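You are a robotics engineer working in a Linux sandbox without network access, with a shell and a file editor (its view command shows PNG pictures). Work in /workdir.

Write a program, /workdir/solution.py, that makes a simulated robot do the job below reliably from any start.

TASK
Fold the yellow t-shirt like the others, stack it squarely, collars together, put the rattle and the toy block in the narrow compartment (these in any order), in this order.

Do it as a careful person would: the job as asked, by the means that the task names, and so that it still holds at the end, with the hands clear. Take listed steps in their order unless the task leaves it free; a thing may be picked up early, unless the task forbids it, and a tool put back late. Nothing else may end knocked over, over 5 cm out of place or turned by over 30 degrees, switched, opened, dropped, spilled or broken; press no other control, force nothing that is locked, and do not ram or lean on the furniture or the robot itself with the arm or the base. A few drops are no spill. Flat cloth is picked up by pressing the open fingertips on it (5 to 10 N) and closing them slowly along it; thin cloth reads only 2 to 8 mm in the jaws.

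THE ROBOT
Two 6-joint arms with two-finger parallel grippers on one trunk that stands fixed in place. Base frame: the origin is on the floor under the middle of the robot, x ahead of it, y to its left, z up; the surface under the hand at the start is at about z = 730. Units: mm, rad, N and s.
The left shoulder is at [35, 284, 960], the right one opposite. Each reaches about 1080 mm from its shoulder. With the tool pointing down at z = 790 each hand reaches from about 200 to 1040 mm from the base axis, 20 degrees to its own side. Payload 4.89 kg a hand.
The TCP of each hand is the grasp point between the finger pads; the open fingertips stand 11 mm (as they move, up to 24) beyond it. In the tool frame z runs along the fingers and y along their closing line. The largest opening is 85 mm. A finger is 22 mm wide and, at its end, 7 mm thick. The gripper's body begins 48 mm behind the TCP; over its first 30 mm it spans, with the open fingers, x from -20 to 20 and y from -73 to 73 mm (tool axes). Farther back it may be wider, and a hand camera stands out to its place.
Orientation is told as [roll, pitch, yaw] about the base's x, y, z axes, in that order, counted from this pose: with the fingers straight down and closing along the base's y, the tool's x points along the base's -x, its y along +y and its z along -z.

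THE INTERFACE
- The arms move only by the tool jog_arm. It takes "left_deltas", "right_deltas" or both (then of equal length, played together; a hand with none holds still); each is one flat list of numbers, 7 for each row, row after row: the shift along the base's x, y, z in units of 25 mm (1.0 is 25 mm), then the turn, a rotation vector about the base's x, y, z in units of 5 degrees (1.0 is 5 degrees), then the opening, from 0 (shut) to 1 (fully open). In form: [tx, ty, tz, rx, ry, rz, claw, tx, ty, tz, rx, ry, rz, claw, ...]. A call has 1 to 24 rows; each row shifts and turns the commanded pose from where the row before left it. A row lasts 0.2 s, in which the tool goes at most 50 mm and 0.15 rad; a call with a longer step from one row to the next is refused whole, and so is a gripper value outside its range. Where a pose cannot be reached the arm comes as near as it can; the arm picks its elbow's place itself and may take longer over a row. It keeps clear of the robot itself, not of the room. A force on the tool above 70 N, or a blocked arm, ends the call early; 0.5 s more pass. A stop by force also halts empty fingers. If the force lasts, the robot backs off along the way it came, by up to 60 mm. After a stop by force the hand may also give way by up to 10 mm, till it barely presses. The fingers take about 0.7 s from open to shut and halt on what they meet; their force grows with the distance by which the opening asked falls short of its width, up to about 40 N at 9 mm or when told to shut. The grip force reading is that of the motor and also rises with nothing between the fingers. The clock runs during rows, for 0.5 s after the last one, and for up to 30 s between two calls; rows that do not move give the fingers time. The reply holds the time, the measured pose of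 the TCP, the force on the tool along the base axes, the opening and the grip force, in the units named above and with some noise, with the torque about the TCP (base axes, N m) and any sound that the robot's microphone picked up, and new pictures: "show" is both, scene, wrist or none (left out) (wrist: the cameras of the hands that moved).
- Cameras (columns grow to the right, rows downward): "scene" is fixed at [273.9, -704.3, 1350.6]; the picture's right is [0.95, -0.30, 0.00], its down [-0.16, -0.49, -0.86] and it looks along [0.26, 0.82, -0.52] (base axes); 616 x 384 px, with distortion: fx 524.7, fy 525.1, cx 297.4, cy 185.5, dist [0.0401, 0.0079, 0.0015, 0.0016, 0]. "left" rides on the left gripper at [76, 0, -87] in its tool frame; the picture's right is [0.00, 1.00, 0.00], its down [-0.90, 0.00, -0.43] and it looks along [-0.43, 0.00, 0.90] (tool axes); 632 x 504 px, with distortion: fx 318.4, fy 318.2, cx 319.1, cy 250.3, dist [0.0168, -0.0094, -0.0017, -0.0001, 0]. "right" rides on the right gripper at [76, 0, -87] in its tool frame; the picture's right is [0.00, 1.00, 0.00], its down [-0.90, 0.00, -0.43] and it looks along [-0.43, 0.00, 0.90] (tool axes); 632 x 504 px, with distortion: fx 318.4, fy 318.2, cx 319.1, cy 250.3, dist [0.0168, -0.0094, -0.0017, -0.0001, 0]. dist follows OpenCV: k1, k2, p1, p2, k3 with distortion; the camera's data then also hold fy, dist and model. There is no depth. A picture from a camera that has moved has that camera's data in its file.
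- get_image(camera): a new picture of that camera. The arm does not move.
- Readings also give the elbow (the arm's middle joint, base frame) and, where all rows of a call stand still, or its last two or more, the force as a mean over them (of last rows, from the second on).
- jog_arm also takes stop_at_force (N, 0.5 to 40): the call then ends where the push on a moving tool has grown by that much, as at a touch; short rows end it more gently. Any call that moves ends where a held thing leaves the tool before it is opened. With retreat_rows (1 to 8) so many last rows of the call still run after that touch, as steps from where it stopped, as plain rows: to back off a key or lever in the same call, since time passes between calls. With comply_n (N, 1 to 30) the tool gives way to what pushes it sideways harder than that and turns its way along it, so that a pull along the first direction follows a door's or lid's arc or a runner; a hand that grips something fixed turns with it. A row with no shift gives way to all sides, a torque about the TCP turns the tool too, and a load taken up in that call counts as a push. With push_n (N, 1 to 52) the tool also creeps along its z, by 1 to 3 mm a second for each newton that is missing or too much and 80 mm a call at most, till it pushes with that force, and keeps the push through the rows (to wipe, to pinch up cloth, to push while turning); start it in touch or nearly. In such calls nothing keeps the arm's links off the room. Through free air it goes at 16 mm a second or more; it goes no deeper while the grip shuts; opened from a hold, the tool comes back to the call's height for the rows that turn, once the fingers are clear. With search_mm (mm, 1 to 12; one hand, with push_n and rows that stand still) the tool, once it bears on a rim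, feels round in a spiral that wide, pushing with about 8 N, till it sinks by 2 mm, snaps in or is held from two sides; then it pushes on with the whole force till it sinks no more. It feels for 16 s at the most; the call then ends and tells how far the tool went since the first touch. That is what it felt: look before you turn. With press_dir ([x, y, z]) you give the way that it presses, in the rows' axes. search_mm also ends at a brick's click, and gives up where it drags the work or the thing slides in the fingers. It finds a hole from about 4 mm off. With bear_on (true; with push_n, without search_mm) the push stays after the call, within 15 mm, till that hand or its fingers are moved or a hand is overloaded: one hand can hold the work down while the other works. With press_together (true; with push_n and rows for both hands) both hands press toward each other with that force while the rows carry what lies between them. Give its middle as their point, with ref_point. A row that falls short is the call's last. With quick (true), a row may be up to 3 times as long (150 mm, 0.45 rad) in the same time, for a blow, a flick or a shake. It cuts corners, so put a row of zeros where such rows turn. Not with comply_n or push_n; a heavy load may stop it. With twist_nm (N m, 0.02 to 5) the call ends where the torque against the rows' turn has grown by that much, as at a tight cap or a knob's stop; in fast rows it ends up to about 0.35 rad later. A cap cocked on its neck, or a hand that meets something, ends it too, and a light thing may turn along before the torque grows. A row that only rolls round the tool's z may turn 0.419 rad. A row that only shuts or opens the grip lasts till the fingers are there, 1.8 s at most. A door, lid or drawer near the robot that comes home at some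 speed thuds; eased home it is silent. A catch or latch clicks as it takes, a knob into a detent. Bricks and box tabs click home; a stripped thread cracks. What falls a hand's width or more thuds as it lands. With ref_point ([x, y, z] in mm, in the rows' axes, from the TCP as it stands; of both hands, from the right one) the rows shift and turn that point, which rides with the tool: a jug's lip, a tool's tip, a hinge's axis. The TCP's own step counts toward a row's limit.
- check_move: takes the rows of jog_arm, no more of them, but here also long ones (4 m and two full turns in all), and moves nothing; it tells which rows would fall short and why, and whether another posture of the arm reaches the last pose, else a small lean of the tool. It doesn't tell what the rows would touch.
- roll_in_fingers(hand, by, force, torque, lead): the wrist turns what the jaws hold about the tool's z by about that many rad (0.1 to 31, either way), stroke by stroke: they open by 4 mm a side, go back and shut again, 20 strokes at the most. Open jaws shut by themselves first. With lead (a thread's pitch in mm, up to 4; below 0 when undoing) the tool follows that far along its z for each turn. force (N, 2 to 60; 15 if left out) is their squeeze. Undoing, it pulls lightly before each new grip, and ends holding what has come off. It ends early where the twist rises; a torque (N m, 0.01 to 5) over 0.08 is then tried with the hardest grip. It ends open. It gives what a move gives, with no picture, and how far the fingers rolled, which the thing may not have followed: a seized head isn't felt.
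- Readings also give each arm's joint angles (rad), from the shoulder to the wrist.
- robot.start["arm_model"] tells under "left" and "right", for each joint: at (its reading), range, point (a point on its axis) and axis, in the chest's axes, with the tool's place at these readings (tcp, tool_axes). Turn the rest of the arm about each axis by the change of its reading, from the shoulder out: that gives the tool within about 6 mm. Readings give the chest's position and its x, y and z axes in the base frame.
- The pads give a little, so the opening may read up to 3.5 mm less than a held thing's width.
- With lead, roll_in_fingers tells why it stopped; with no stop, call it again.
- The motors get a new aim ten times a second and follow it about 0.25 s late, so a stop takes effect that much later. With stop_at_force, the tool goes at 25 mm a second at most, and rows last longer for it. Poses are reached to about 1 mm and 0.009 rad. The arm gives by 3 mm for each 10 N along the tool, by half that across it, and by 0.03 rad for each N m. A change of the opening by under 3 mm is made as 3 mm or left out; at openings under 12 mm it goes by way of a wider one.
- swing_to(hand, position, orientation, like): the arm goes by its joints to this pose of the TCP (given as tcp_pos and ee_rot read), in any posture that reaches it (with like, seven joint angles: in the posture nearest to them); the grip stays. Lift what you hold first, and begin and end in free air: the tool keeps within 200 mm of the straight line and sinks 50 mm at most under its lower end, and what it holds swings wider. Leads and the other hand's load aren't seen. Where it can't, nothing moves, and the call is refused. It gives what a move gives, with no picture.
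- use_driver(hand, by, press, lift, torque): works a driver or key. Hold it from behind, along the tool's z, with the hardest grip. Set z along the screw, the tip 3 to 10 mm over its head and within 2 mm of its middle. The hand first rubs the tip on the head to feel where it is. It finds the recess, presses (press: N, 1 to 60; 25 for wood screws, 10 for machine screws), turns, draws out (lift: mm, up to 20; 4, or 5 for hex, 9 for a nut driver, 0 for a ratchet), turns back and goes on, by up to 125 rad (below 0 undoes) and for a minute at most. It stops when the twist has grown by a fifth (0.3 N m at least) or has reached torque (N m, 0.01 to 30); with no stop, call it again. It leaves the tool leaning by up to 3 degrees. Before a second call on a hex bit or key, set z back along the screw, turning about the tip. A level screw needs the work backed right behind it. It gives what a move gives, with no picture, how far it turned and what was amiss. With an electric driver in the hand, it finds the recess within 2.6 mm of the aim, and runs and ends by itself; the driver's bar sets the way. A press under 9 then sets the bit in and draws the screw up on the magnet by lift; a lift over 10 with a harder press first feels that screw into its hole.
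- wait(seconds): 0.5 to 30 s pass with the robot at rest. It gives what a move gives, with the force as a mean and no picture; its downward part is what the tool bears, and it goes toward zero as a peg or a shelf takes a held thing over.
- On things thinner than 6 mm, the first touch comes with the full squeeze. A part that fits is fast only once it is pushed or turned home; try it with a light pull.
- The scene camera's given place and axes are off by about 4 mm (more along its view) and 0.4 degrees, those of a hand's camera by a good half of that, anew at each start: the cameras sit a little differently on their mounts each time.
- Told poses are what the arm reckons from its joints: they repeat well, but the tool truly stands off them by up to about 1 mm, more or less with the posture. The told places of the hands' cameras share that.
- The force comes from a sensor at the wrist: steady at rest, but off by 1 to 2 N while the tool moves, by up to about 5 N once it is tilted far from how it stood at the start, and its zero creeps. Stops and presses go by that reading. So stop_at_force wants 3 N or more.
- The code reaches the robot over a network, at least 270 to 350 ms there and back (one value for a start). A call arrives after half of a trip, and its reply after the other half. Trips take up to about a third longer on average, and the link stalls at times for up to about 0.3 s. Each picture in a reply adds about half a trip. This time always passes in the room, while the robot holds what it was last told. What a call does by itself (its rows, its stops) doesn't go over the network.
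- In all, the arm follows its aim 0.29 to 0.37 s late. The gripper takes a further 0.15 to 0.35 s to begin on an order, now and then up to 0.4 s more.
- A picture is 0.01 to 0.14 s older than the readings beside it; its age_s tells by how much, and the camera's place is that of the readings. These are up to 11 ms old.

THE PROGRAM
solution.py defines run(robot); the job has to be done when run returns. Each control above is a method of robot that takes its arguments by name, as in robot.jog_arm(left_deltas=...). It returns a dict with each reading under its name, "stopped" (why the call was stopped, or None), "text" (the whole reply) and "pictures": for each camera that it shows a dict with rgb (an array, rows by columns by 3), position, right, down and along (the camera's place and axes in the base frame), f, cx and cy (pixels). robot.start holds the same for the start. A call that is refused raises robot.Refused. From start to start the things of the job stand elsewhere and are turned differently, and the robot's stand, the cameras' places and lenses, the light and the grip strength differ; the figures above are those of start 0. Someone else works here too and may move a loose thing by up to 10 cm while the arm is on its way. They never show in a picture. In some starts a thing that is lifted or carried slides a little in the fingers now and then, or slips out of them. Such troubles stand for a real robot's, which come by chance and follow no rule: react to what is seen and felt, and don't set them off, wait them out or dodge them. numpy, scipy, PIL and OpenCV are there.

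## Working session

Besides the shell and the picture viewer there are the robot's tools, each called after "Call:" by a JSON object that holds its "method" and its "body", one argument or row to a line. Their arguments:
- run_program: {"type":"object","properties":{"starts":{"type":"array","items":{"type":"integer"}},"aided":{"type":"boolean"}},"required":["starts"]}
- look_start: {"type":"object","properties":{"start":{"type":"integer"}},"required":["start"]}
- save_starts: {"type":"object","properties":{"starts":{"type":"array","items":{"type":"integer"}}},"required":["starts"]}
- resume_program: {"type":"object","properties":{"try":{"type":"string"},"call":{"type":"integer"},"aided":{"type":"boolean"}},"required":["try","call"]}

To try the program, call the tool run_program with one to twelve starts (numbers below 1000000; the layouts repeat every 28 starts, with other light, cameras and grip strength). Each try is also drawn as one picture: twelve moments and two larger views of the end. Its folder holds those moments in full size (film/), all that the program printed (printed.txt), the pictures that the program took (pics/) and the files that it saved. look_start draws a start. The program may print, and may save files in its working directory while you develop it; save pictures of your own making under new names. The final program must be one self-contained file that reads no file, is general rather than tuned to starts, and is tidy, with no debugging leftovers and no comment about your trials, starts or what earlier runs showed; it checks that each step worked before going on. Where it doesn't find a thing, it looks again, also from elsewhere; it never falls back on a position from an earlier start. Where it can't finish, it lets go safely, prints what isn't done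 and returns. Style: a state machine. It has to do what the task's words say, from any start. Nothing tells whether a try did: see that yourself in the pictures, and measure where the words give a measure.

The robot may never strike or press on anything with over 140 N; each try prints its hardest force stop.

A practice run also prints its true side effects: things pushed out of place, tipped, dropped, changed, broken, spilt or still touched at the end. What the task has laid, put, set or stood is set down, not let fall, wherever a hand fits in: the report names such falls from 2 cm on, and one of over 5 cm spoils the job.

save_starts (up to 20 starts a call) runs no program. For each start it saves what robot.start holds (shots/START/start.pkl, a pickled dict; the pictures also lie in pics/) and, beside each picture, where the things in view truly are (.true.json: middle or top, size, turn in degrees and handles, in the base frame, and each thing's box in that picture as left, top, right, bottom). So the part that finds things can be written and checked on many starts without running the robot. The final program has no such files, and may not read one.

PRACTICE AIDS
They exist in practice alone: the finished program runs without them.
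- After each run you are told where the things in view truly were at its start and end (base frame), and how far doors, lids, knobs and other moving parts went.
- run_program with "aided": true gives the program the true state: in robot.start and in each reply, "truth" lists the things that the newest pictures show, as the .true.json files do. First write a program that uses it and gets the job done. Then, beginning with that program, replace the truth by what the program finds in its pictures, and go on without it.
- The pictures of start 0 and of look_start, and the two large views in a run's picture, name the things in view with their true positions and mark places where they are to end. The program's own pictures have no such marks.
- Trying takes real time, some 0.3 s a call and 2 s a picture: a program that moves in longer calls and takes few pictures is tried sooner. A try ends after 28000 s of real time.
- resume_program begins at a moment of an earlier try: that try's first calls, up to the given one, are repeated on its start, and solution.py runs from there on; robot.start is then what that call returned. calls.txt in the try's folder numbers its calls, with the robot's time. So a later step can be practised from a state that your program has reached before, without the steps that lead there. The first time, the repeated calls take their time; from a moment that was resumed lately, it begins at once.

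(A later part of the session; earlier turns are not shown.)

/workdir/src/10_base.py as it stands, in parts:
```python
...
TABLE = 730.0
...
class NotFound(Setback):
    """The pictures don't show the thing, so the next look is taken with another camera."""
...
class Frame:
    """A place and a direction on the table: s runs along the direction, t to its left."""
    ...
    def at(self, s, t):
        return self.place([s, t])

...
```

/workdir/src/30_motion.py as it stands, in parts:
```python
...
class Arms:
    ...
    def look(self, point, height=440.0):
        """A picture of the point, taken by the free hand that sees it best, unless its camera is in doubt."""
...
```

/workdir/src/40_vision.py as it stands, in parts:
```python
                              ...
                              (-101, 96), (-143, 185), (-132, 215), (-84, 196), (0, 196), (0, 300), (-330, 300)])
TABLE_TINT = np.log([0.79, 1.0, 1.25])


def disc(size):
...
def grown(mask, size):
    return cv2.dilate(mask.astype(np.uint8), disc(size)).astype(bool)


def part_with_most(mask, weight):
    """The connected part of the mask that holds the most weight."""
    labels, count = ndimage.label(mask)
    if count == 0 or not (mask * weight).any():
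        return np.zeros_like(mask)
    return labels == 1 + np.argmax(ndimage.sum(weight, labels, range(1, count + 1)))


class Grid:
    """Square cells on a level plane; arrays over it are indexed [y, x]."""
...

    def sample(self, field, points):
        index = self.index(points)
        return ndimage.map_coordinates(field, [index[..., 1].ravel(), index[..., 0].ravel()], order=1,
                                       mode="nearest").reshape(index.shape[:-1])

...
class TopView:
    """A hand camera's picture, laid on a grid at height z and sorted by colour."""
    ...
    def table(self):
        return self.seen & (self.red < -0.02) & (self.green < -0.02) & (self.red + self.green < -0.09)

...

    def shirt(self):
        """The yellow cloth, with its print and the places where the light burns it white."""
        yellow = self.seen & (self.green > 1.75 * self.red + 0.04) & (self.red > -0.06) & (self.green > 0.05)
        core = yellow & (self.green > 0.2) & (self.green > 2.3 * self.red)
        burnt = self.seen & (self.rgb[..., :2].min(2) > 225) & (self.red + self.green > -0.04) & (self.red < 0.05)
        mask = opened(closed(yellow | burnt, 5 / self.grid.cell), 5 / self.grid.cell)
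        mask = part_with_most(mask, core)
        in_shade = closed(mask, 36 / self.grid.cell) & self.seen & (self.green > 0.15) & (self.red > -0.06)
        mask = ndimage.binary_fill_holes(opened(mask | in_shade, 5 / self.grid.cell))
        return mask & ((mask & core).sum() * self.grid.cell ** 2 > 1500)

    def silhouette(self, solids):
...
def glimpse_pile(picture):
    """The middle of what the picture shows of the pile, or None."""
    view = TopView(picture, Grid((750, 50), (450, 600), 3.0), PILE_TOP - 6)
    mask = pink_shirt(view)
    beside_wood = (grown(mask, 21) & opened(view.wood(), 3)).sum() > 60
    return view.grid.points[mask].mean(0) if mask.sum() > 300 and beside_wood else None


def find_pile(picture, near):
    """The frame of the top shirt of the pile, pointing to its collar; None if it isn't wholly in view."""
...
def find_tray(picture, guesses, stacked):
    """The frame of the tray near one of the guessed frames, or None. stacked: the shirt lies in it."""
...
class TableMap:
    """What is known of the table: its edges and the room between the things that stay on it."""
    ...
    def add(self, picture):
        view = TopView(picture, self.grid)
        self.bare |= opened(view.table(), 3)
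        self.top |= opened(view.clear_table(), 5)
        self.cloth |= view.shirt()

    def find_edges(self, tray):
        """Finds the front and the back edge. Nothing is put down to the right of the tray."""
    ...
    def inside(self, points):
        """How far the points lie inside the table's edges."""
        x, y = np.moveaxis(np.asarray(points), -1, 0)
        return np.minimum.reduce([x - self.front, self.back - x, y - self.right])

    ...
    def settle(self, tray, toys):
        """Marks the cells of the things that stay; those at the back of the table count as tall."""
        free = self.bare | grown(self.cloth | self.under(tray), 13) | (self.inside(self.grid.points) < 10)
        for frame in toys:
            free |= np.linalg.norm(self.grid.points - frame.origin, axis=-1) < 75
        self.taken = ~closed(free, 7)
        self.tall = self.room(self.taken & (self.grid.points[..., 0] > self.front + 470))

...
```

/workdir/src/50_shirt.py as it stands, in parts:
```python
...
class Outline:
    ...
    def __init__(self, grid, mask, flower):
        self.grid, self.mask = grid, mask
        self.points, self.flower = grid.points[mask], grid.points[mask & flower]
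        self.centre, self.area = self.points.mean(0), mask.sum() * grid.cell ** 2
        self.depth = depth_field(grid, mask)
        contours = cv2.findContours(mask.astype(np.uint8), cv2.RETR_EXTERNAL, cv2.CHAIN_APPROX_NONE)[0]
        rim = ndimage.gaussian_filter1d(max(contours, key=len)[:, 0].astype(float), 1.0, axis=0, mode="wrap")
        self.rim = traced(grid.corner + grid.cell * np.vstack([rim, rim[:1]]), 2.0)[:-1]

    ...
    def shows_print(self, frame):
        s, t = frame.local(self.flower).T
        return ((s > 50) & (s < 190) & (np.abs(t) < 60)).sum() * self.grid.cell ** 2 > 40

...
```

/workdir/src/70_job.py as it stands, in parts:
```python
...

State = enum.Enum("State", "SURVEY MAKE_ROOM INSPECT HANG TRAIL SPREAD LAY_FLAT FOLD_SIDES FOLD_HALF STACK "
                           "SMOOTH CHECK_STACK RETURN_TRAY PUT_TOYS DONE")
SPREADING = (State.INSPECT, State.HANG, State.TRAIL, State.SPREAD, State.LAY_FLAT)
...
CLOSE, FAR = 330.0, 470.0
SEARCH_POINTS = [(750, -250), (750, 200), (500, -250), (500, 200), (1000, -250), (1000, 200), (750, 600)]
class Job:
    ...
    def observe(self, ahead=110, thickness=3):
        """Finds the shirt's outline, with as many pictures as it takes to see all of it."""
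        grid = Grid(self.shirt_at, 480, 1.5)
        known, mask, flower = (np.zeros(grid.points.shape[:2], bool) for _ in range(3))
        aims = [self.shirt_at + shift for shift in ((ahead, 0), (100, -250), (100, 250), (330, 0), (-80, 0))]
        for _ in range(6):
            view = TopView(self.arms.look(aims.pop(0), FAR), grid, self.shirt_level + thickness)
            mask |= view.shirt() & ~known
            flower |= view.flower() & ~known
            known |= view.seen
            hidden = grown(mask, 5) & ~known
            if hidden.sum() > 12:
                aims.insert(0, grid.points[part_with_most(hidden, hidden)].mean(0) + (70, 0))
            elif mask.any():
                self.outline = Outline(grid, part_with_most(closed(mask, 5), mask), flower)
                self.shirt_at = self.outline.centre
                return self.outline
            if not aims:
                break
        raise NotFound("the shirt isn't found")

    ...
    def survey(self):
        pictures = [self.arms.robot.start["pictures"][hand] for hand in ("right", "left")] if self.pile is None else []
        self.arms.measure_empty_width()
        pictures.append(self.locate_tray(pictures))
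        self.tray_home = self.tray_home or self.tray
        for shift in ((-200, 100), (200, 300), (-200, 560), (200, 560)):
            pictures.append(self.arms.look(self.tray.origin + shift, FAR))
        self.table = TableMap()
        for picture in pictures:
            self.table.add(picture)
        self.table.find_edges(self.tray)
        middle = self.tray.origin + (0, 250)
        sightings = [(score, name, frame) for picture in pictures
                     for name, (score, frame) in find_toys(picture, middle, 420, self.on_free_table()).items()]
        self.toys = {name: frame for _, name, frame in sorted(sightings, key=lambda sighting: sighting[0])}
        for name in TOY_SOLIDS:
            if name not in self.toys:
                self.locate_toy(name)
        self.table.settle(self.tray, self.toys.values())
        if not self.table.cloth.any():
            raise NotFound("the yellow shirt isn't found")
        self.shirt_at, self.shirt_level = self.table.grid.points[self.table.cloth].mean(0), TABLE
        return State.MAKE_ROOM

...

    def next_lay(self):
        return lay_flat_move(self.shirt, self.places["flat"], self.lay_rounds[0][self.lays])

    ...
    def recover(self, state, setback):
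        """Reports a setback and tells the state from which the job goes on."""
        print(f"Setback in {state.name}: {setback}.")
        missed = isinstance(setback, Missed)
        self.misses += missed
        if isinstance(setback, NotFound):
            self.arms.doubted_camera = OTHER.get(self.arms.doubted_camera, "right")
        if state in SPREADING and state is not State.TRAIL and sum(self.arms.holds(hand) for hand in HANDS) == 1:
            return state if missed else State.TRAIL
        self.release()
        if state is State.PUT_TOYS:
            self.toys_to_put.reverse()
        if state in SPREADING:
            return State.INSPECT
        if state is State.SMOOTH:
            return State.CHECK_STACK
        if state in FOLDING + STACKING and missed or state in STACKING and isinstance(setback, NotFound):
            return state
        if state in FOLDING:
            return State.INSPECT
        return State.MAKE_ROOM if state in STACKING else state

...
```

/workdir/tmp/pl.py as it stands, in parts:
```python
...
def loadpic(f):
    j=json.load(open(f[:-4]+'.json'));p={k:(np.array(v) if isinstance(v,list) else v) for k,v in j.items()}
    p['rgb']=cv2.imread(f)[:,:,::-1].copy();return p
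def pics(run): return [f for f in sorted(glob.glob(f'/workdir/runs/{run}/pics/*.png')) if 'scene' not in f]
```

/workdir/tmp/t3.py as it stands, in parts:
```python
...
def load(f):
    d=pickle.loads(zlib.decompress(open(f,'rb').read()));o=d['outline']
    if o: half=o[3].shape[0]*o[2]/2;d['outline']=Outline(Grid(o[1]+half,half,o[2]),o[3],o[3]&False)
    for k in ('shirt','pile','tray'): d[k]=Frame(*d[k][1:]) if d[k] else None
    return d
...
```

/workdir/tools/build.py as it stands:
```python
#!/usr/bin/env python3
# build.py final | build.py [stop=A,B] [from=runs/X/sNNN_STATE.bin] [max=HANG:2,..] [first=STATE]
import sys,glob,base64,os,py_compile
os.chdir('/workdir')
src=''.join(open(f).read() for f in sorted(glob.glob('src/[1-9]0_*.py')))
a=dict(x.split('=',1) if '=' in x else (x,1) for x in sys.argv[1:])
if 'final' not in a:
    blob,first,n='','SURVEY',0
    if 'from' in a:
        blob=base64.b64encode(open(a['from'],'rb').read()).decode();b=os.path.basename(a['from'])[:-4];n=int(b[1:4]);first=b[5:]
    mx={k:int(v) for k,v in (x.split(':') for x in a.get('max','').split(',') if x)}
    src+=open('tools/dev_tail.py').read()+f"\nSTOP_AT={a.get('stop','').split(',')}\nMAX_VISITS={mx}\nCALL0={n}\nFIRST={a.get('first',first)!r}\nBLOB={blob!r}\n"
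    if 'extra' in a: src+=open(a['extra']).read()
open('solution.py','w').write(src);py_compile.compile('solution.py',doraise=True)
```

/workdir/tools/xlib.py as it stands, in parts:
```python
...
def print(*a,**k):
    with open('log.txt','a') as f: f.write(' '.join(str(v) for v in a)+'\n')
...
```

View /workdir/tmp/b.png

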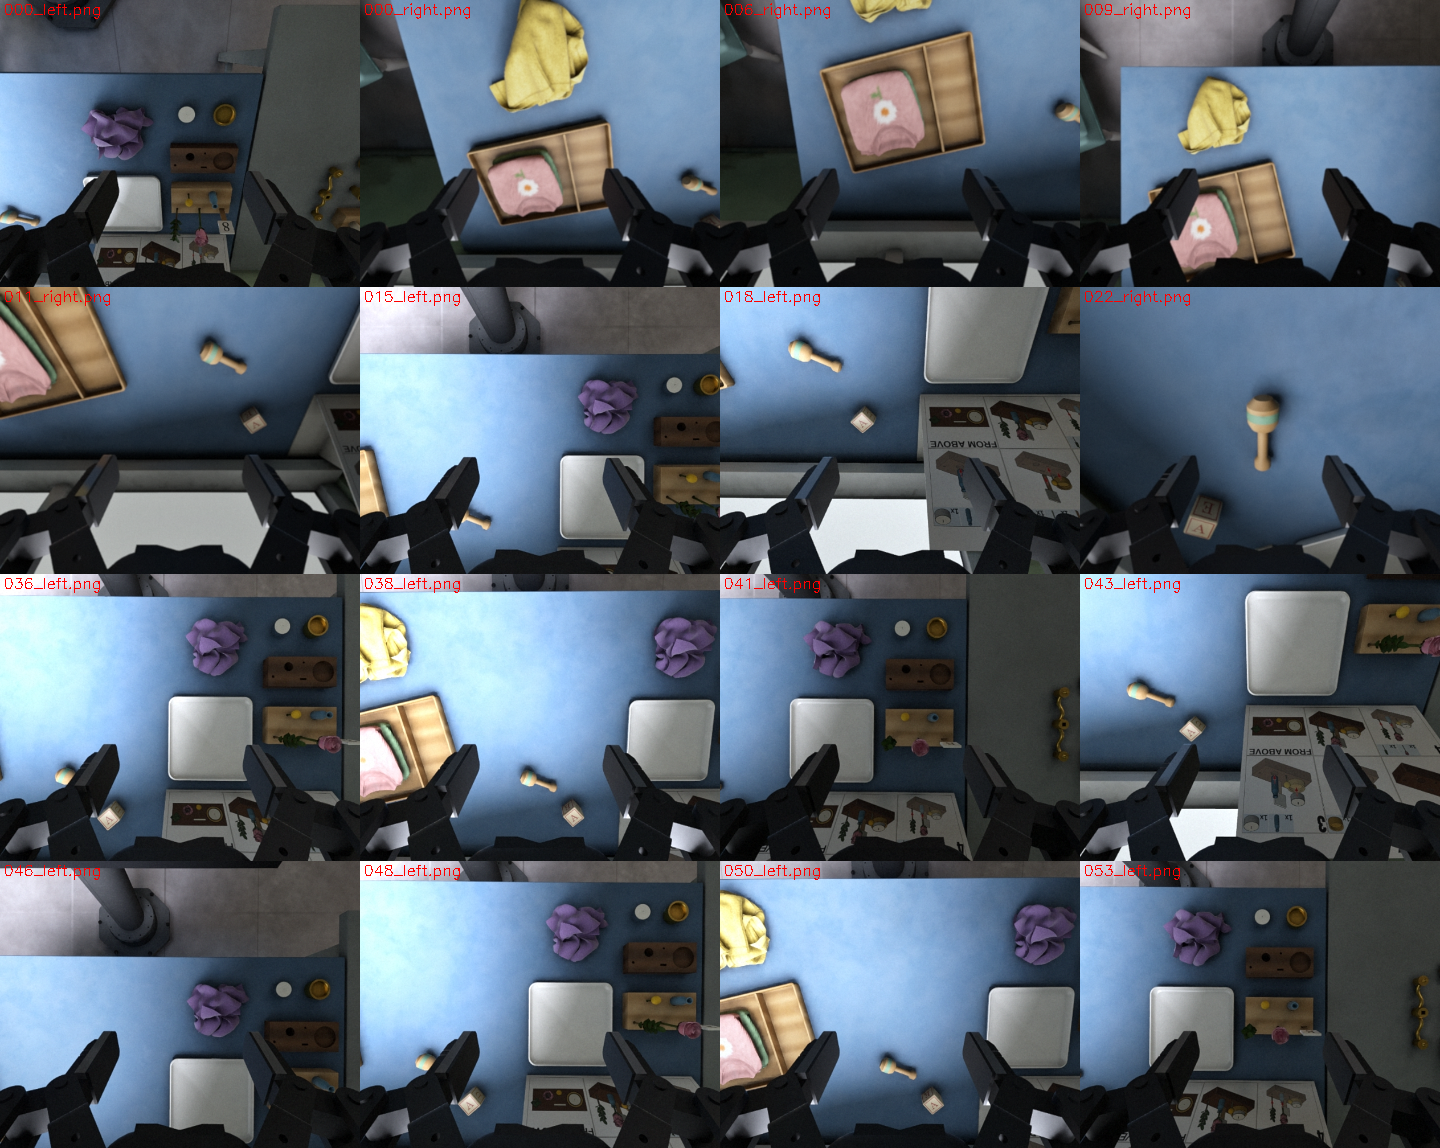

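```bash
cd /workdir && sed -n 262,307p src/40_vision.py; cat tmp/pl.py | head -20; cat > tmp/c637.py <<'E'
exec(open('/workdir/tmp/pl.py').read())
import sys
for f in pics(sys.argv[1])[:8]:
    p=loadpic(f);t=TableMap();v=TopView(p,t.grid);m=v.shirt()
    if m.any():
        core=m&(v.green>0.2)&(v.green>2.3*v.red)
        print(f.split('/')[-1],m.sum()*16,core.sum()*16,t.grid.points[m].mean(0).round(),np.median(v.rgb[m],0),np.median(v.bright[core]))
E
python3 tmp/c637.py 059_start637
```

```text
class TableMap:
    """What is known of the table: its edges and the room between the things that stay on it."""

    def __init__(self):
        self.grid = Grid((700, 200), (600, 950), 4.0)
        self.bare, self.top, self.cloth, self.taken = (np.zeros(self.grid.points.shape[:2], bool) for _ in range(4))
        self.front = self.back = self.right = self.tall = None

    def add(self, picture):
        view = TopView(picture, self.grid)
        self.bare |= opened(view.table(), 3)
        self.top |= opened(view.clear_table(), 5)
        self.cloth |= view.shirt()

    def find_edges(self, tray):
        """Finds the front and the back edge. Nothing is put down to the right of the tray."""
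        self.right = tray.place(TRAY[0][:, :2])[:, 1].min()
        top = part_with_most(self.top, self.top) & (self.grid.points[..., 1] > self.right)
        xs = np.where(top, self.grid.points[..., 0], np.nan)[top.sum(1) > 40]
        if len(xs) < 50:
            raise NotFound("the table isn't seen")
        self.front, self.back = np.percentile(np.nanmin(xs, 1), 25), np.percentile(np.nanmax(xs, 1), 85) + 15

    def inside(self, points):
        """How far the points lie inside the table's edges."""
        x, y = np.moveaxis(np.asarray(points), -1, 0)
        return np.minimum.reduce([x - self.front, self.back - x, y - self.right])

    def under(self, *trays):
        """The cells that a tray covers on its way between these frames."""
        return self.grid.drawn([np.vstack([tray.place(TRAY[0][:, :2]) for tray in trays])])

    def settle(self, tray, toys):
        """Marks the cells of the things that stay; those at the back of the table count as tall."""
        free = self.bare | grown(self.cloth | self.under(tray), 13) | (self.inside(self.grid.points) < 10)
        for frame in toys:
            free |= np.linalg.norm(self.grid.points - frame.origin, axis=-1) < 75
        self.taken = ~closed(free, 7)
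        self.tall = self.room(self.taken & (self.grid.points[..., 0] > self.front + 470))

    def room(self, cells):
        """A function that tells how far points are from the nearest of these cells."""
        field = self.grid.cell * ndimage.distance_transform_edt(~cells) if cells.any() else np.full(cells.shape, 1e4)
        return lambda points: self.grid.sample(field, points)


import glob,json,cv2,numpy as np,os
exec(''.join(open(f).read() for f in sorted(glob.glob('/workdir/src/[1-7]0_*.py'))))
def loadpic(f):
    j=json.load(open(f[:-4]+'.json'));p={k:(np.array(v) if isinstance(v,list) else v) for k,v in j.items()}
    p['rgb']=cv2.imread(f)[:,:,::-1].copy();return p
def pics(run): return [f for f in sorted(glob.glob(f'/workdir/runs/{run}/pics/*.png')) if 'scene' not in f]
000_left.png 25792 3568 [657. 985.] [57.53057  57.76384  53.282368] 49.168545
000_right.png 24032 23296 [ 522. -337.] [210.95338  195.83017  116.143234] 212.89584
006_right.png 3248 2992 [ 582. -369.] [184.61902  169.97105  104.915115] 190.45667
009_right.png 25072 24128 [ 515. -342.] [210.65005  194.42752  115.679565] 212.9833
```

```bash
cd /workdir && ls shots | wc -l; ls runs | wc -l; nproc; cat > tmp/cstat.py <<'E'
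exec(open('/workdir/tmp/pl.py').read())
import multiprocessing as mp,pickle
cv2.setNumThreads(1)
def one(f):
    try: p=loadpic(f)
    except Exception: return None
    if 'position' not in p: return None
    g=Grid((700,200),(600,950),4.0);v=TopView(p,g);m=v.shirt()
    if not m.any(): return None
    core=m&(v.green>0.2)&(v.green>2.3*v.red)
    ring=grown(m,9)&~grown(m,3)&v.seen
    return f,m.sum()*16,core.sum()*16,g.points[m].mean(0).round(),float(np.median(v.bright[core])),float(np.median(v.green[core])),float(np.median(v.red[core])),float((v.table()&ring).sum()/max(1,ring.sum()))
fs=[f for f in glob.glob('/workdir/shots/*/pics/*.png') if 'scene' not in f]
for r in sorted(glob.glob('/workdir/runs/0[3-5]*_start*')): fs+=[f for f in sorted(glob.glob(r+'/pics/*.png')) if 'scene' not in f]
print(len(fs))
with mp.Pool(4) as P: R=[r for r in P.map(one,fs,20) if r]
pickle.dump(R,open('/workdir/tmp/cstat.pkl','wb'))
print(len(R))
for r in sorted(R,key=lambda r:r[4])[:22]: print(r[0][9:],*[np.round(x,2) for x in r[1:]])
print()
for r in sorted(R,key=lambda r:r[2]/r[1])[:14]: print(r[0][9:],*[np.round(x,2) for x in r[1:]])
E
timeout 560 python3 tmp/cstat.py
```

```text
94
222
2
4311
2802
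runs/051_start542/pics/175_left.png 2976 2128 [1197.  315.] 9.58 0.28 -0.0 0.3
runs/058_start619/pics/199_left.png 1808 1632 [1149.  167.] 18.19 0.38 -0.03 0.46
runs/036_start410/pics/029_left.png 2672 1968 [1045.  131.] 21.17 0.29 -0.02 0.43
runs/050_start513/pics/000_left.png 4096 2592 [942.  67.] 22.06 0.25 -0.03 0.4
runs/051_start534/pics/151_left.png 3728 2800 [1097.  744.] 28.22 0.29 -0.04 0.0
runs/059_start637/pics/288_left.png 136608 2256 [577. 889.] 38.88 0.46 0.17 0.55
runs/059_start637/pics/541_left.png 139456 1872 [573. 891.] 39.06 0.41 0.16 0.64
runs/059_start637/pics/377_left.png 138656 2160 [579. 890.] 39.98 0.46 0.17 0.66
runs/059_start637/pics/440_left.png 138880 2096 [577. 891.] 41.07 0.44 0.16 0.68
runs/059_start637/pics/364_left.png 135680 1808 [581. 889.] 41.19 0.45 0.16 0.55
runs/059_start637/pics/453_left.png 136048 1552 [579. 891.] 41.33 0.44 0.17 0.46
runs/059_start637/pics/262_left.png 137552 2144 [577. 889.] 41.36 0.45 0.17 0.68
runs/059_start637/pics/428_left.png 139264 2304 [577. 890.] 41.68 0.45 0.17 0.66
runs/059_start637/pics/069_left.png 136800 1904 [576. 889.] 41.68 0.44 0.17 0.59
runs/059_start637/pics/169_left.png 133008 1936 [580. 887.] 42.5 0.44 0.17 0.62
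runs/059_start637/pics/209_left.png 137472 1952 [578. 890.] 42.63 0.43 0.17 0.68
runs/059_start637/pics/041_left.png 132800 2272 [581. 887.] 42.65 0.45 0.16 0.63
runs/059_start637/pics/053_left.png 134752 2000 [577. 889.] 42.71 0.45 0.17 0.57
runs/059_start637/pics/084_left.png 135840 1904 [581. 889.] 42.73 0.44 0.17 0.61
runs/059_start637/pics/127_left.png 137168 2224 [577. 889.] 43.02 0.45 0.17 0.67
runs/059_start637/pics/390_left.png 138384 2256 [581. 888.] 43.29 0.46 0.18 0.74
runs/059_start637/pics/352_left.png 135728 1856 [579. 889.] 43.36 0.44 0.17 0.55

runs/059_start637/pics/326_left.png 134752 1520 [578. 888.] 45.46 0.46 0.17 0.56
runs/059_start637/pics/453_left.png 136048 1552 [579. 891.] 41.33 0.44 0.17 0.46
runs/059_start637/pics/553_left.png 136816 1568 [578. 889.] 45.93 0.41 0.16 0.61
runs/059_start637/pics/113_left.png 136560 1664 [579. 890.] 46.51 0.42 0.15 0.44
runs/059_start637/pics/339_left.png 134752 1664 [577. 892.] 46.32 0.46 0.17 0.51
runs/059_start637/pics/235_left.png 136000 1696 [578. 890.] 43.6 0.43 0.17 0.55
runs/059_start637/pics/566_left.png 137952 1728 [577. 892.] 47.99 0.43 0.16 0.59
runs/059_start637/pics/491_left.png 137584 1760 [575. 889.] 45.2 0.45 0.18 0.64
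runs/059_start637/pics/141_left.png 131760 1696 [577. 891.] 45.42 0.43 0.17 0.39
runs/059_start637/pics/222_left.png 134384 1776 [578. 887.] 46.91 0.42 0.16 0.49
runs/059_start637/pics/301_left.png 135376 1792 [578. 887.] 44.21 0.44 0.17 0.63
runs/059_start637/pics/528_left.png 136480 1808 [577. 889.] 46.62 0.44 0.17 0.67
runs/059_start637/pics/403_left.png 134800 1792 [581. 895.] 47.43 0.44 0.17 0.39
runs/059_start637/pics/248_left.png 134704 1792 [582. 888.] 45.03 0.45 0.17 0.51
```

```bash
cd /workdir && python3 - <<'E'
import pickle,numpy as np
R=pickle.load(open('tmp/cstat.pkl','rb'))
O=[r for r in R if 'start637' not in r[0]]
for r in sorted(O,key=lambda r:r[4])[5:30]: print(r[0][9:],*[np.round(x,2) for x in r[1:]])
print()
for r in sorted(O,key=lambda r:r[2]/r[1])[:12]: print(r[0][9:],*[np.round(x,2) for x in r[1:]])
print('637 false: max bright',max(r[4] for r in R if 'start637' in r[0] and r[3][1]>500))
print([ (r[0][9:],r[1],r[2],r[3],round(r[4])) for r in O if r[3][1]>520 or r[3][0]>1000][:20])
E
```

```text
runs/053_start605/pics/018_left.png 6560 5888 [971. 861.] 49.79 0.26 -0.04 0.0
runs/053_start577/pics/018_left.png 9408 8960 [974. 848.] 56.85 0.29 -0.03 0.0
shots/1001/pics/000_left.png 110704 3456 [524. 905.] 57.71 0.47 0.18 0.03
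runs/039_start465/pics/018_left.png 4288 3760 [980. 859.] 62.6 0.26 -0.04 0.0
runs/039_start475/pics/016_left.png 1952 1840 [1258. 1080.] 65.39 0.27 -0.01 0.0
shots/1054/pics/000_left.png 119696 2912 [526. 955.] 66.32 0.43 0.17 0.16
runs/042_start497/pics/000_left.png 3968 2768 [1095.  826.] 72.46 0.26 -0.02 0.0
runs/050_start522/pics/000_left.png 6304 3984 [ 666. 1026.] 79.85 0.41 0.14 0.0
shots/1029/pics/000_left.png 132880 3600 [524. 902.] 86.38 0.43 0.18 0.33
runs/059_start627/pics/018_left.png 3312 2944 [1086.  830.] 90.94 0.25 -0.03 0.0
runs/039_start464/pics/018_left.png 2928 2928 [994. 872.] 92.19 0.24 -0.05 0.0
runs/042_start503/pics/016_left.png 2224 1744 [1250. 1074.] 95.92 0.23 -0.05 0.0
runs/049_start520/pics/018_left.png 2336 2336 [999. 867.] 102.81 0.25 -0.04 0.0
runs/059_start633/pics/018_left.png 1792 1776 [1007.  883.] 106.3 0.21 -0.06 0.0
runs/058_start633/pics/018_left.png 1712 1712 [1006.  878.] 107.54 0.21 -0.06 0.0
runs/042_start493/pics/018_left.png 1632 1632 [1002.  876.] 109.87 0.25 -0.04 0.0
shots/1010/pics/000_left.png 3952 3120 [1083.  900.] 112.65 0.23 -0.03 0.0
runs/049_start524/pics/113_left.png 52064 50928 [437. 114.] 113.35 0.49 0.17 1.0
runs/051_start548/pics/126_left.png 49440 48688 [428. 194.] 114.12 0.47 0.14 1.0
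runs/051_start548/pics/113_left.png 74208 73056 [424. 226.] 115.92 0.48 0.14 1.0
runs/059_start627/pics/155_left.png 6032 5312 [ 689. -207.] 117.39 0.47 0.17 0.0
runs/038_start434/pics/185_left.png 4176 1744 [ 661. -196.] 120.98 0.45 0.17 0.0
runs/050_start512/pics/175_left.png 3360 2384 [ 771. -264.] 121.68 0.47 0.18 0.0
runs/059_start627/pics/191_left.png 2768 2560 [ 699. -195.] 122.49 0.47 0.17 0.0
runs/042_start484/pics/184_left.png 2416 1984 [ 799. -273.] 123.08 0.46 0.17 0.01

shots/1054/pics/000_left.png 119696 2912 [526. 955.] 66.32 0.43 0.17 0.16
shots/1029/pics/000_left.png 132880 3600 [524. 902.] 86.38 0.43 0.18 0.33
shots/1001/pics/000_left.png 110704 3456 [524. 905.] 57.71 0.47 0.18 0.03
runs/030_start393/pics/158_left.png 244064 34880 [ 775. -490.] 253.12 0.34 0.02 0.08
runs/030_start393/pics/125_left.png 27952 4240 [596.   8.] 254.62 0.33 0.01 0.86
runs/039_start472/pics/226_right.png 9440 2080 [ 680. -264.] 179.17 0.44 0.18 0.0
runs/039_start467/pics/160_left.png 117232 27952 [ 817. -535.] 223.15 0.32 0.06 0.25
runs/058_start633/pics/010_left.png 25040 6144 [310. -67.] 235.66 0.29 0.07 1.0
runs/059_start633/pics/010_left.png 25008 6144 [311. -67.] 235.51 0.29 0.07 1.0
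runs/042_start495/pics/160_left.png 125584 34064 [ 842. -556.] 250.56 0.32 0.05 0.34
runs/058_start625/pics/114_left.png 24080 6752 [ 354. -165.] 235.72 0.27 0.04 1.0
runs/035_start393/pics/099_left.png 5328 1616 [ 644. -137.] 254.76 0.32 0.0 0.9
637 false: max bright 50.50188446044922
[('shots/1029/pics/000_left.png', np.int64(132880), np.int64(3600), array([524., 902.]), 86), ('shots/1001/pics/000_left.png', np.int64(110704), np.int64(3456), array([524., 905.]), 58), ('shots/1054/pics/000_left.png', np.int64(119696), np.int64(2912), array([526., 955.]), 66), ('shots/1010/pics/000_left.png', np.int64(3952), np.int64(3120), array([1083.,  900.]), 113), ('runs/030_start393/pics/161_right.png', np.int64(116832), np.int64(104176), array([1110., -144.]), 206), ('runs/030_start399/pics/164_right.png', np.int64(166352), np.int64(93072), array([1026.,   63.]), 140), ('runs/030_start407/pics/015_left.png', np.int64(2784), np.int64(2176), array([367., 760.]), 236), ('runs/030_start410/pics/131_right.png', np.int64(202576), np.int64(111040), array([1068., -433.]), 152), ('runs/030_start410/pics/161_right.png', np.int64(165040), np.int64(90352), array([1041., -421.]), 200), ('runs/030_start415/pics/156_right.png', np.int64(123248), np.int64(113440), array([1074., -186.]), 148), ('runs/030_start417/pics/153_right.png', np.int64(122960), np.int64(104448), array([1034., -134.]), 204), ('runs/030_start418/pics/131_right.png', np.int64(119344), np.int64(110416), array([1086., -163.]), 153), ('runs/036_start407/pics/015_left.png', np.int64(2784), np.int64(2192), array([368., 760.]), 230), ('runs/036_start410/pics/029_left.png', np.int64(2672), np.int64(1968), array([1045.,  131.]), 21), ('runs/037_start407/pics/015_left.png', np.int64(2784), np.int64(2176), array([368., 760.]), 233), ('runs/038_start422/pics/151_right.png',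 np.int64(161248), np.int64(95344), array([1012., -391.]), 195), ('runs/038_start423/pics/015_left.png', np.int64(2800), np.int64(1584), array([515., 713.]), 239), ('runs/038_start423/pics/168_right.png', np.int64(101952), np.int64(95232), array([1092., -260.]), 158), ('runs/038_start424/pics/158_right.png', np.int64(120288), np.int64(91104), array([1061., -184.]), 249), ('runs/038_start428/pics/154_right.png', np.int64(152656), np.int64(98016), array([1029., -349.]), 201)]
```

```bash
cd /workdir && python3 - <<'E'
import cv2,numpy as np
fs=['runs/038_start428/pics/154_right.png','runs/030_start399/pics/164_right.png','runs/053_start577/pics/018_left.png','runs/038_start423/pics/015_left.png','shots/1029/pics/000_left.png','runs/039_start467/pics/160_left.png']
ims=[]
for f in fs:
    im=cv2.resize(cv2.imread(f),(400,319));cv2.putText(im,f[5:],(3,14),0,0.45,(0,0,255),1);ims.append(im)
cv2.imwrite('/workdir/tmp/b.png',np.vstack([np.hstack(ims[i:i+3]) for i in range(0,6,3)]))
E
```

```text
(no output)
```

View /workdir/tmp/b.png

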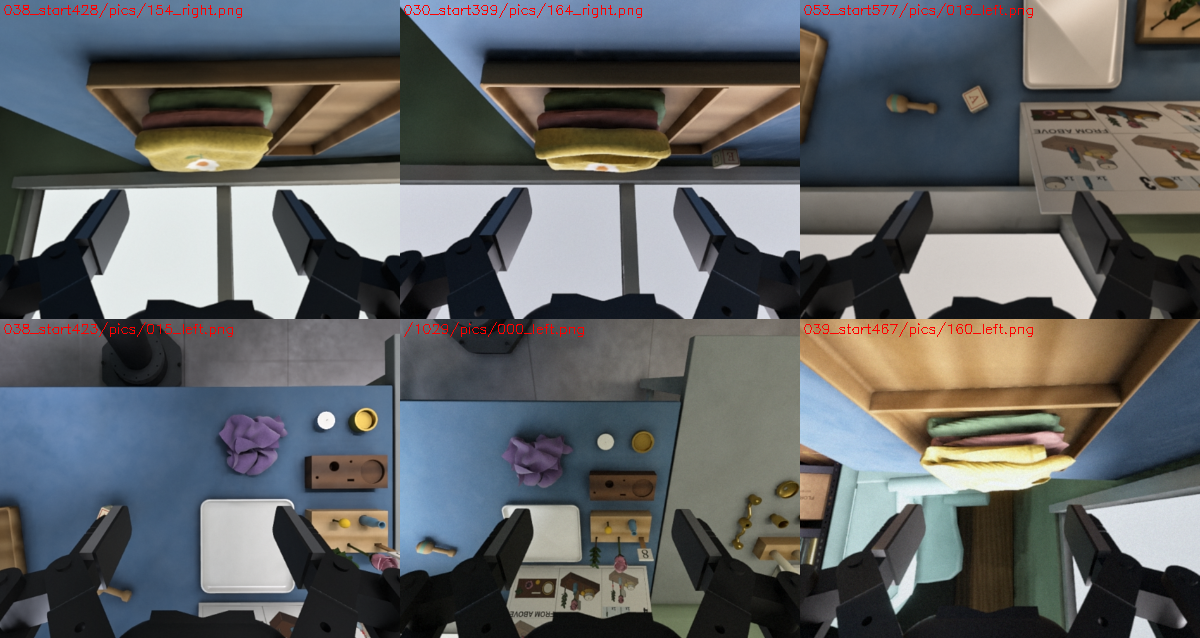

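```bash
cd /workdir && python3 - <<'E'
p='src/40_vision.py';s=open(p).read()
s=s.replace('''    def shirt(self):
        """The yellow cloth, with its print and the places where the light burns it white."""
        yellow = self.seen & (self.green > 1.75 * self.red + 0.04) & (self.red > -0.06) & (self.green > 0.05)
        core = yellow & (self.green > 0.2) & (self.green > 2.3 * self.red)
''','''    def deep_yellow(self):
        return self.seen & (self.green > 0.2) & (self.green > 2.3 * self.red) & (self.red > -0.06) & (self.bright > 70)

    def shirt(self):
        """The yellow cloth, with its print and the places where the light burns it white."""
        yellow = self.seen & (self.green > 1.75 * self.red + 0.04) & (self.red > -0.06) & (self.green > 0.05)
        core = self.deep_yellow()
''')
s=s.replace('''        return mask & ((mask & core).sum() * self.grid.cell ** 2 > 1500)
''','''        return mask & (self.grid.area(mask & core) > max(1500, 0.07 * self.grid.area(mask)))
''')
s=s.replace('''    def sample(self, field, points):''','''    def area(self, mask):
        return mask.sum() * self.cell ** 2

    def sample(self, field, points):''')
s=s.replace('''TABLE_TINT = np.log([0.79, 1.0, 1.25])
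''','''TABLE_TINT = np.log([0.79, 1.0, 1.25])
LEAST_SHIRT_AREA = 7000.0
''')
s=s.replace('''        self.bare, self.top, self.cloth, self.taken = (np.zeros(self.grid.points.shape[:2], bool) for _ in range(4))
''','''        self.bare, self.top, self.cloth, self.yellow, self.taken = np.zeros((5, *self.grid.points.shape[:2]), bool)
''')
s=s.replace('''        self.cloth |= view.shirt()

''','''        self.cloth |= view.shirt()
        self.yellow |= view.deep_yellow()

    def pick_shirt(self, cloth, yellow):
        """Of all that looks like yellow cloth, keeps the best patch on the table, and tells its middle."""
        self.cloth = part_with_most(cloth, yellow & grown(self.top, 41) & (self.inside(self.grid.points) > -30))
        if self.grid.area(self.cloth) < LEAST_SHIRT_AREA:
            raise NotFound("the yellow shirt isn't found")
        return self.grid.points[self.cloth].mean(0)

''')
open(p,'w').write(s)

p='src/50_shirt.py';s=open(p).read()
s=s.replace("self.centre, self.area = self.points.mean(0), mask.sum() * grid.cell ** 2","self.centre, self.area = self.points.mean(0), grid.area(mask)")
s=s.replace("return ((s > 50) & (s < 190) & (np.abs(t) < 60)).sum() * self.grid.cell ** 2 > 40","return self.grid.area((s > 50) & (s < 190) & (np.abs(t) < 60)) > 40")
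open(p,'w').write(s)

p='src/70_job.py';s=open(p).read()
s=s.replace('''State = enum.Enum("State", "SURVEY MAKE_ROOM INSPECT HANG TRAIL SPREAD LAY_FLAT FOLD_SIDES FOLD_HALF STACK "
                           "SMOOTH CHECK_STACK RETURN_TRAY PUT_TOYS DONE")''','''State = enum.Enum("State", "SURVEY MAKE_ROOM INSPECT SEARCH HANG TRAIL SPREAD LAY_FLAT FOLD_SIDES FOLD_HALF "
                           "STACK SMOOTH CHECK_STACK RETURN_TRAY PUT_TOYS DONE")''')
s=s.replace('''            elif mask.any():
                self.outline =''','''            elif grid.area(mask) > LEAST_SHIRT_AREA:
                self.outline =''')
s=s.replace('''        for shift in ((-200, 100), (200, 300), (-200, 560), (200, 560)):
            pictures.append(self.arms.look(self.tray.origin + shift, FAR))
''','''        points = [self.tray.origin + shift for shift in ((-200, 100), (200, 300), (-200, 560), (200, 560))]
        for point in points + (SEARCH_POINTS if self.visits[State.SURVEY] > 1 else []):
            pictures.append(self.arms.look(point, FAR))
''')
s=s.replace('''        self.table.settle(self.tray, self.toys.values())
        if not self.table.cloth.any():
            raise NotFound("the yellow shirt isn't found")
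        self.shirt_at, self.shirt_level = self.table.grid.points[self.table.cloth].mean(0), TABLE
''','''        self.shirt_at, self.shirt_level = self.table.pick_shirt(self.table.cloth, self.table.yellow), TABLE
        self.table.settle(self.tray, self.toys.values())
''')
s=s.replace('''    def next_lay(self):''','''    def search(self):
        """Looks all over the table for the shirt."""
        for point in SEARCH_POINTS:
            view = TopView(self.arms.look(point, FAR), self.table.grid)
            with contextlib.suppress(NotFound):
                self.shirt_at = self.table.pick_shirt(view.shirt(), view.deep_yellow())
                return State.INSPECT
        raise NotFound("the yellow shirt isn't found")

    def next_lay(self):''')
s=s.replace('''        if state in SPREADING:
            return State.INSPECT
''','''        if state in SPREADING:
            return State.SEARCH if state is State.INSPECT and isinstance(setback, NotFound) else State.INSPECT
''')
open(p,'w').write(s)
E
grep -n "table.cloth" src/70_job.py; grep -n "def look" -A26 src/30_motion.py
cat > tmp/csur.py <<'E'
exec(open('/workdir/tmp/pl.py').read())
import multiprocessing as mp
cv2.setNumThreads(1)
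def one(r):
    P=[loadpic(f) for f in pics(r) if int(f.split('/')[-1][:3])<=22][:8]
    tray=None
    for p in P[2:4]:
        g=glimpse_pile(p);pile=g is not None and find_pile(p,g)
        tray=pile and find_tray(p,[Frame(*pile.at(0,t),pile.angle) for t in (52,-52)],False)
        if tray: break
    if not tray: return r+' no tray'
    t=TableMap()
    for p in P[:7]: t.add(p)
    t.find_edges(tray);a=t.grid.area(t.cloth)
    try: c=t.pick_shirt(t.cloth,t.yellow)
    except Setback as e: return r+' '+str(e)
    return '%s all %d picked %d at %s rel %s'%(r,a,t.grid.area(t.cloth),c.round(),(c-tray.origin).round())
rs=[r.split('/')[-1] for b in ('039','042','049','050','051','053','058','059') for r in sorted(glob.glob(f'/workdir/runs/{b}_start*'))]
with mp.Pool(2) as P: out=P.map(one,rs)
import re
for o in out:
    m=re.search(r'all (\d+) picked (\d+)',o)
    if not m or m[1]!=m[2] or not 22000<int(m[2])<34000: print(o)
print(len(out))
E
timeout 560 python3 tmp/csur.py
```

```text
154:        self.shirt_at, self.shirt_level = self.table.pick_shirt(self.table.cloth, self.table.yellow), TABLE
180:                self.set_aside(name, needed | swept | self.table.cloth, self.toys[name].origin)
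517:        self.table.cloth = self.table.grid.drawn([self.outline.rim])
521:            if cost < math.inf and not (self.table.under(self.tray, tray) & grown(self.table.cloth, 11)).any():
528:            self.rearrange(tray, self.table.cloth)
539:        self.table.cloth[:] = False
572:        self.rearrange(self.tray_home, self.table.cloth)
113:    def look(self, point, height=440.0):
114-        """A picture of the point, taken by the free hand that sees it best, unless its camera is in doubt."""
115-        views = {hand: viewpoint(hand, np.asarray(point, float), height) for hand in HANDS if not self.holds(hand)}
116-        costs = {hand: view[0] + abs(distance(point, SHOULDER[hand]) - 550) / 2000 + 0.6 * (hand == self.doubted_camera)
117-                 for hand, view in views.items() if view}
118-        if not costs:
119-            raise Setback("no camera can be brought to the place")
120-        hand = min(costs, key=costs.get)
121-        try:
122-            self.travel({hand: views[hand][1]}, opening=1.0)
123-        except Setback as setback:
124-            raise NotFound(str(setback)) from setback
125-        return self.picture(hand)
126-
127-    def pinch(self, plan, opening=0.35, force=6, by_feel=False):
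128-        """Presses the fingertips on the cloth at the plan's grips, or where they meet it, and closes them along it."""
129-        touch = {"stop_at_force": 4} if by_feel else {}
130-        try:
131-            self.travel({hand: poses[0] for hand, poses in plan.items()}, opening)
132-            self.follow({hand: [poses[1]] for hand, poses in plan.items()}, pace=35, **touch)
133-        except Setback as setback:
134-            raise Missed(str(setback)) from setback
135-        try:
136-            self.set_jaws(plan, [opening, opening, opening / 2, 0.0], push_n=force)
137-        except Setback:
138-            self.set_jaws(plan, [0.0])
139-        if not all(self.holds(hand) for hand in plan):
039_start464 all 28096 picked 25168 at [ 322. -121.] rel [-286.    6.]
039_start465 all 30128 picked 25840 at [314. -71.] rel [-295.   57.]
042_start484 all 28496 picked 25760 at [ 481. -195.] rel [-263.   31.]
042_start497 all 30304 picked 26336 at [ 521. -341.] rel [-264.  -18.]
042_start503 all 31280 picked 29056 at [416. 219.] rel [-282.    7.]
049_start520 all 27696 picked 25360 at [ 322. -125.] rel [-281.    3.]
050_start522 all 32640 picked 26336 at [ 495. -215.] rel [-247.   87.]
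051_start546 all 28464 picked 25392 at [ 365. -174.] rel [-277.  -21.]
051_start548 all 27552 picked 25424 at [ 319. -126.] rel [-285.    4.]
051_start549 all 27456 picked 24960 at [317. -71.] rel [-291.   50.]
053_start577 all 34608 picked 25200 at [315. -69.] rel [-293.   51.]
053_start605 all 31920 picked 25360 at [316. -70.] rel [-293.   57.]
058_start624 all 31008 picked 28224 at [ 478. -198.] rel [-263.   27.]
059_start627 all 29520 picked 26208 at [369. -70.] rel [-302.  114.]
059_start631 all 29248 picked 26480 at [ 402. -225.] rel [-258.  -36.]
96
```

```bash
cd /workdir && python3 tools/build.py final && python3 tmp/un.py | head -2; python3 tmp/fin.py 059 633:593,-174,-110 626:873,-357,-96 627:678,-235,-83 628:728,-208,-81 629:845,-325,-91 630:653,-205,-78 631:668,-239,-85 634:741,-351,-92 635:925,-355,-78 636:556,-265,-86 638:553,-226,-91
```

```text
attrs never read set()
1742 lines; longest [124, 124, 124, 124, 123, 123, 123, 122, 122, 122, 121, 120]
633 edges fold +1 collar +6 right +8 left +13  size 185 x 184
626 edges fold +8 collar +1 right -7 left +6  size 187 x 163
627 edges fold +1 collar +6 right +3 left +16  size 186 x 183
628 edges fold +2 collar +8 right +4 left -5  size 188 x 163
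629 edges fold -8 collar +11 right +7 left +4  size 181 x 174
630 edges fold -0 collar +10 right -5 left +5  size 188 x 163
631 edges fold -2 collar +12 right +7 left +5  size 188 x 176
634 edges fold -5 collar +14 right +7 left -14  size 187 x 157
635 edges fold -11 collar +7 right +9 left -8  size 173 x 164
636 edges fold +10 collar +10 right +2 left +5  size 198 x 170
638 edges fold +6 collar +11 right +2 left +6  size 196 x 171
```

View /workdir/tmp/a.png

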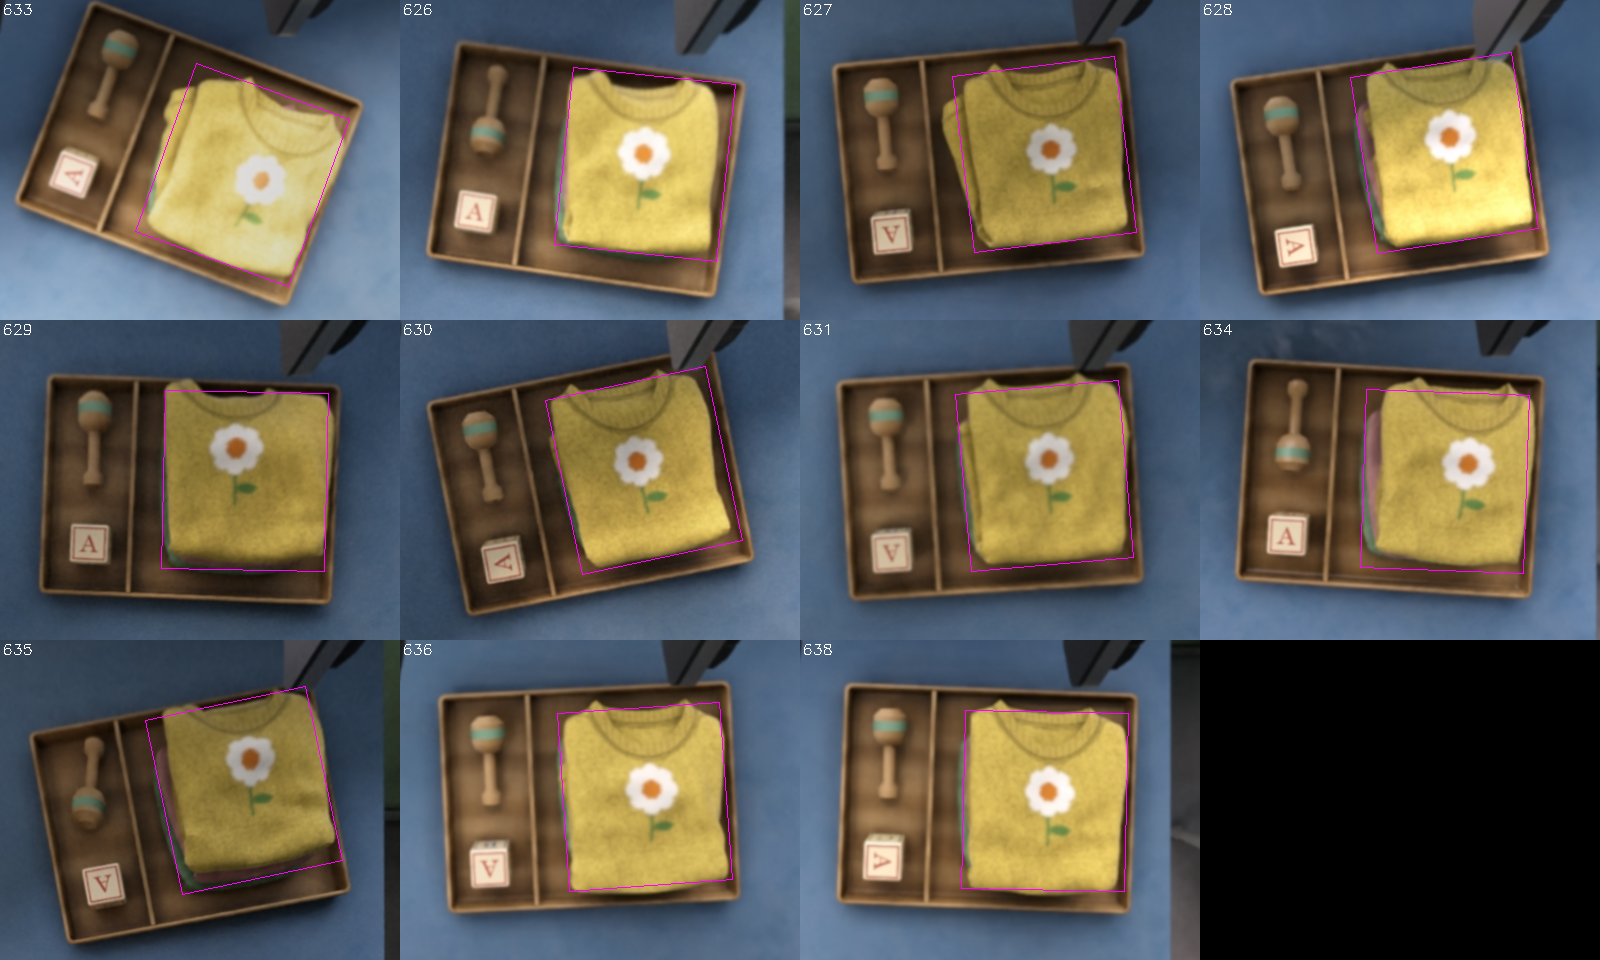

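```bash
cd /workdir && diff bak/final_1550.py bak/final_1650.py; grep -n "class Carry" -A62 src/20_arm.py
```

```text
982c982
<         top, far = PILE_TOP + hang + 24, length / 2 + 5
---
>         top, far = PILE_TOP + hang + 24, length / 2 + 9
1639c1639,1640
<         """Tells the state from which the job goes on after a setback."""
---
>         """Reports a setback and tells the state from which the job goes on."""
>         print(f"Setback in {state.name}: {setback}.")
169:class Carry:
170-    """What one hand is to do: grip at a point, closing along a direction, and go through stops.
171-
172-    A stop's turn is counted from the grip. The closing direction may be off by slack. At the
173-    grip the hand leans only about its closing line, so that both fingers touch alike; at the
174-    stops it may lean by more_lean to reach them. fits(hand, grip) may rule out a grip.
175-    """
176-
177-    def __init__(self, point, closing, stops, slack=0.0, z=TABLE + 31, most_lean=rad(32), more_lean=rad(66), fits=None):
178-        self.point, self.closing, self.stops, self.fits = np.asarray(point, float), closing, stops, fits
179-        self.slack, self.z, self.most_lean, self.more_lean = slack, z, most_lean, more_lean
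180-
181-    def ways(self, hand, most=24):
182-        """The best ways to do it, as (cost, poses); the poses are hover, grip and the stops."""
183-        offs = [off for off in np.radians([0, 15, -15, 30, -30, 45, -45, 55, -55, 70, -70, 90])
184-                if abs(off) <= self.slack + 1e-6]
185-        leans = [lean for lean in np.radians([0, 10, -10, 20, -20, 30, -30, 40, -40, 50, -50, 57, -57, 63, -63])
186-                 if abs(lean) <= self.most_lean]
187-        azimuth = angle_of(self.point - SHOULDER[hand][:2])
188-        choices = [(abs(off) / 0.4 + (lean / 0.25) ** 2 + 0.05 * abs(wrap(self.closing + off + flip - azimuth)),
189-                    azimuth + wrap(self.closing + off + flip - azimuth), lean)
190-                   for off in offs for flip in (math.pi / 2, -math.pi / 2) for lean in leans]
191-        found = []
192-        for cost, yaw, lean in sorted(choices):
193-            short = 8 * math.tan(lean) * heading(yaw)
194-            grip = pose_at(self.point - short, self.z, yaw, lean * heading(yaw))
195-            if links(hand, grip) is None or (self.fits and not self.fits(hand, grip)):
196-                continue
197-            hover = leaned_into_reach(hand, backed_off(grip, 95), rad(12))
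198-            poses = None if hover is None else self.from_grip(hand, grip)
199-            if poses is not None:
200-                found.append((cost + poses[0], [hover, grip] + poses[1]))
201-                if len(found) == most:
202-                    break
203-        return sorted(found, key=lambda way: way[0])
204-
205-    def from_grip(self, hand, grip):
206-        """(cost, poses) of the stops for a hand that grips in this pose, or None."""
207-        poses, added = [], 0.0
208-        for point, z, turn in (Stop(*stop) for stop in self.stops):
209-            spin = Frame(0, 0, turn)
210-            wanted = pose_at(point + spin.place(grip[:2] - self.point), z, grip[3] + turn, spin.place(grip[4:]))
211-            pose = leaned_into_reach(hand, wanted, self.more_lean)
212-            if pose is None:
213-                return None
214-            poses.append(pose)
215-            added = max(added, distance(pose[4:], wanted[4:]))
216-        return added / 0.4, poses
217-
218-
219-def agree(ways):
220-    """From each hand's ways, (cost, {hand: poses}) of the best in which the arms stay apart, or None."""
221-    if len(ways) == 1:
222-        (hand, options), = ways.items()
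223-        return (options[0][0], {hand: options[0][1]}) if options else None
224-    arms = {}
225-
226-    def arms_of(hand, index):
227-        if (hand, index) not in arms:
228-            arms[hand, index] = [links(hand, pose, 816.9) for pose in ways[hand][index][1]]
229-        return arms[hand, index]
230-
231-    best = math.inf, None
```

```bash
cd /workdir && sed -i 's|top, far = PILE_TOP + hang + 24, length / 2 + 9|top, far = PILE_TOP + hang + 24, length / 2 + 7|' src/60_moves.py && python3 tools/build.py final && python3 tmp/un.py | head -2 && cp solution.py bak/final_2140.py && rm -rf bak/src_2140 && cp -r src bak/src_2140
```

```text
attrs never read set()
1742 lines; longest [124, 124, 124, 124, 123, 123, 123, 122, 122, 122, 121, 120]
```

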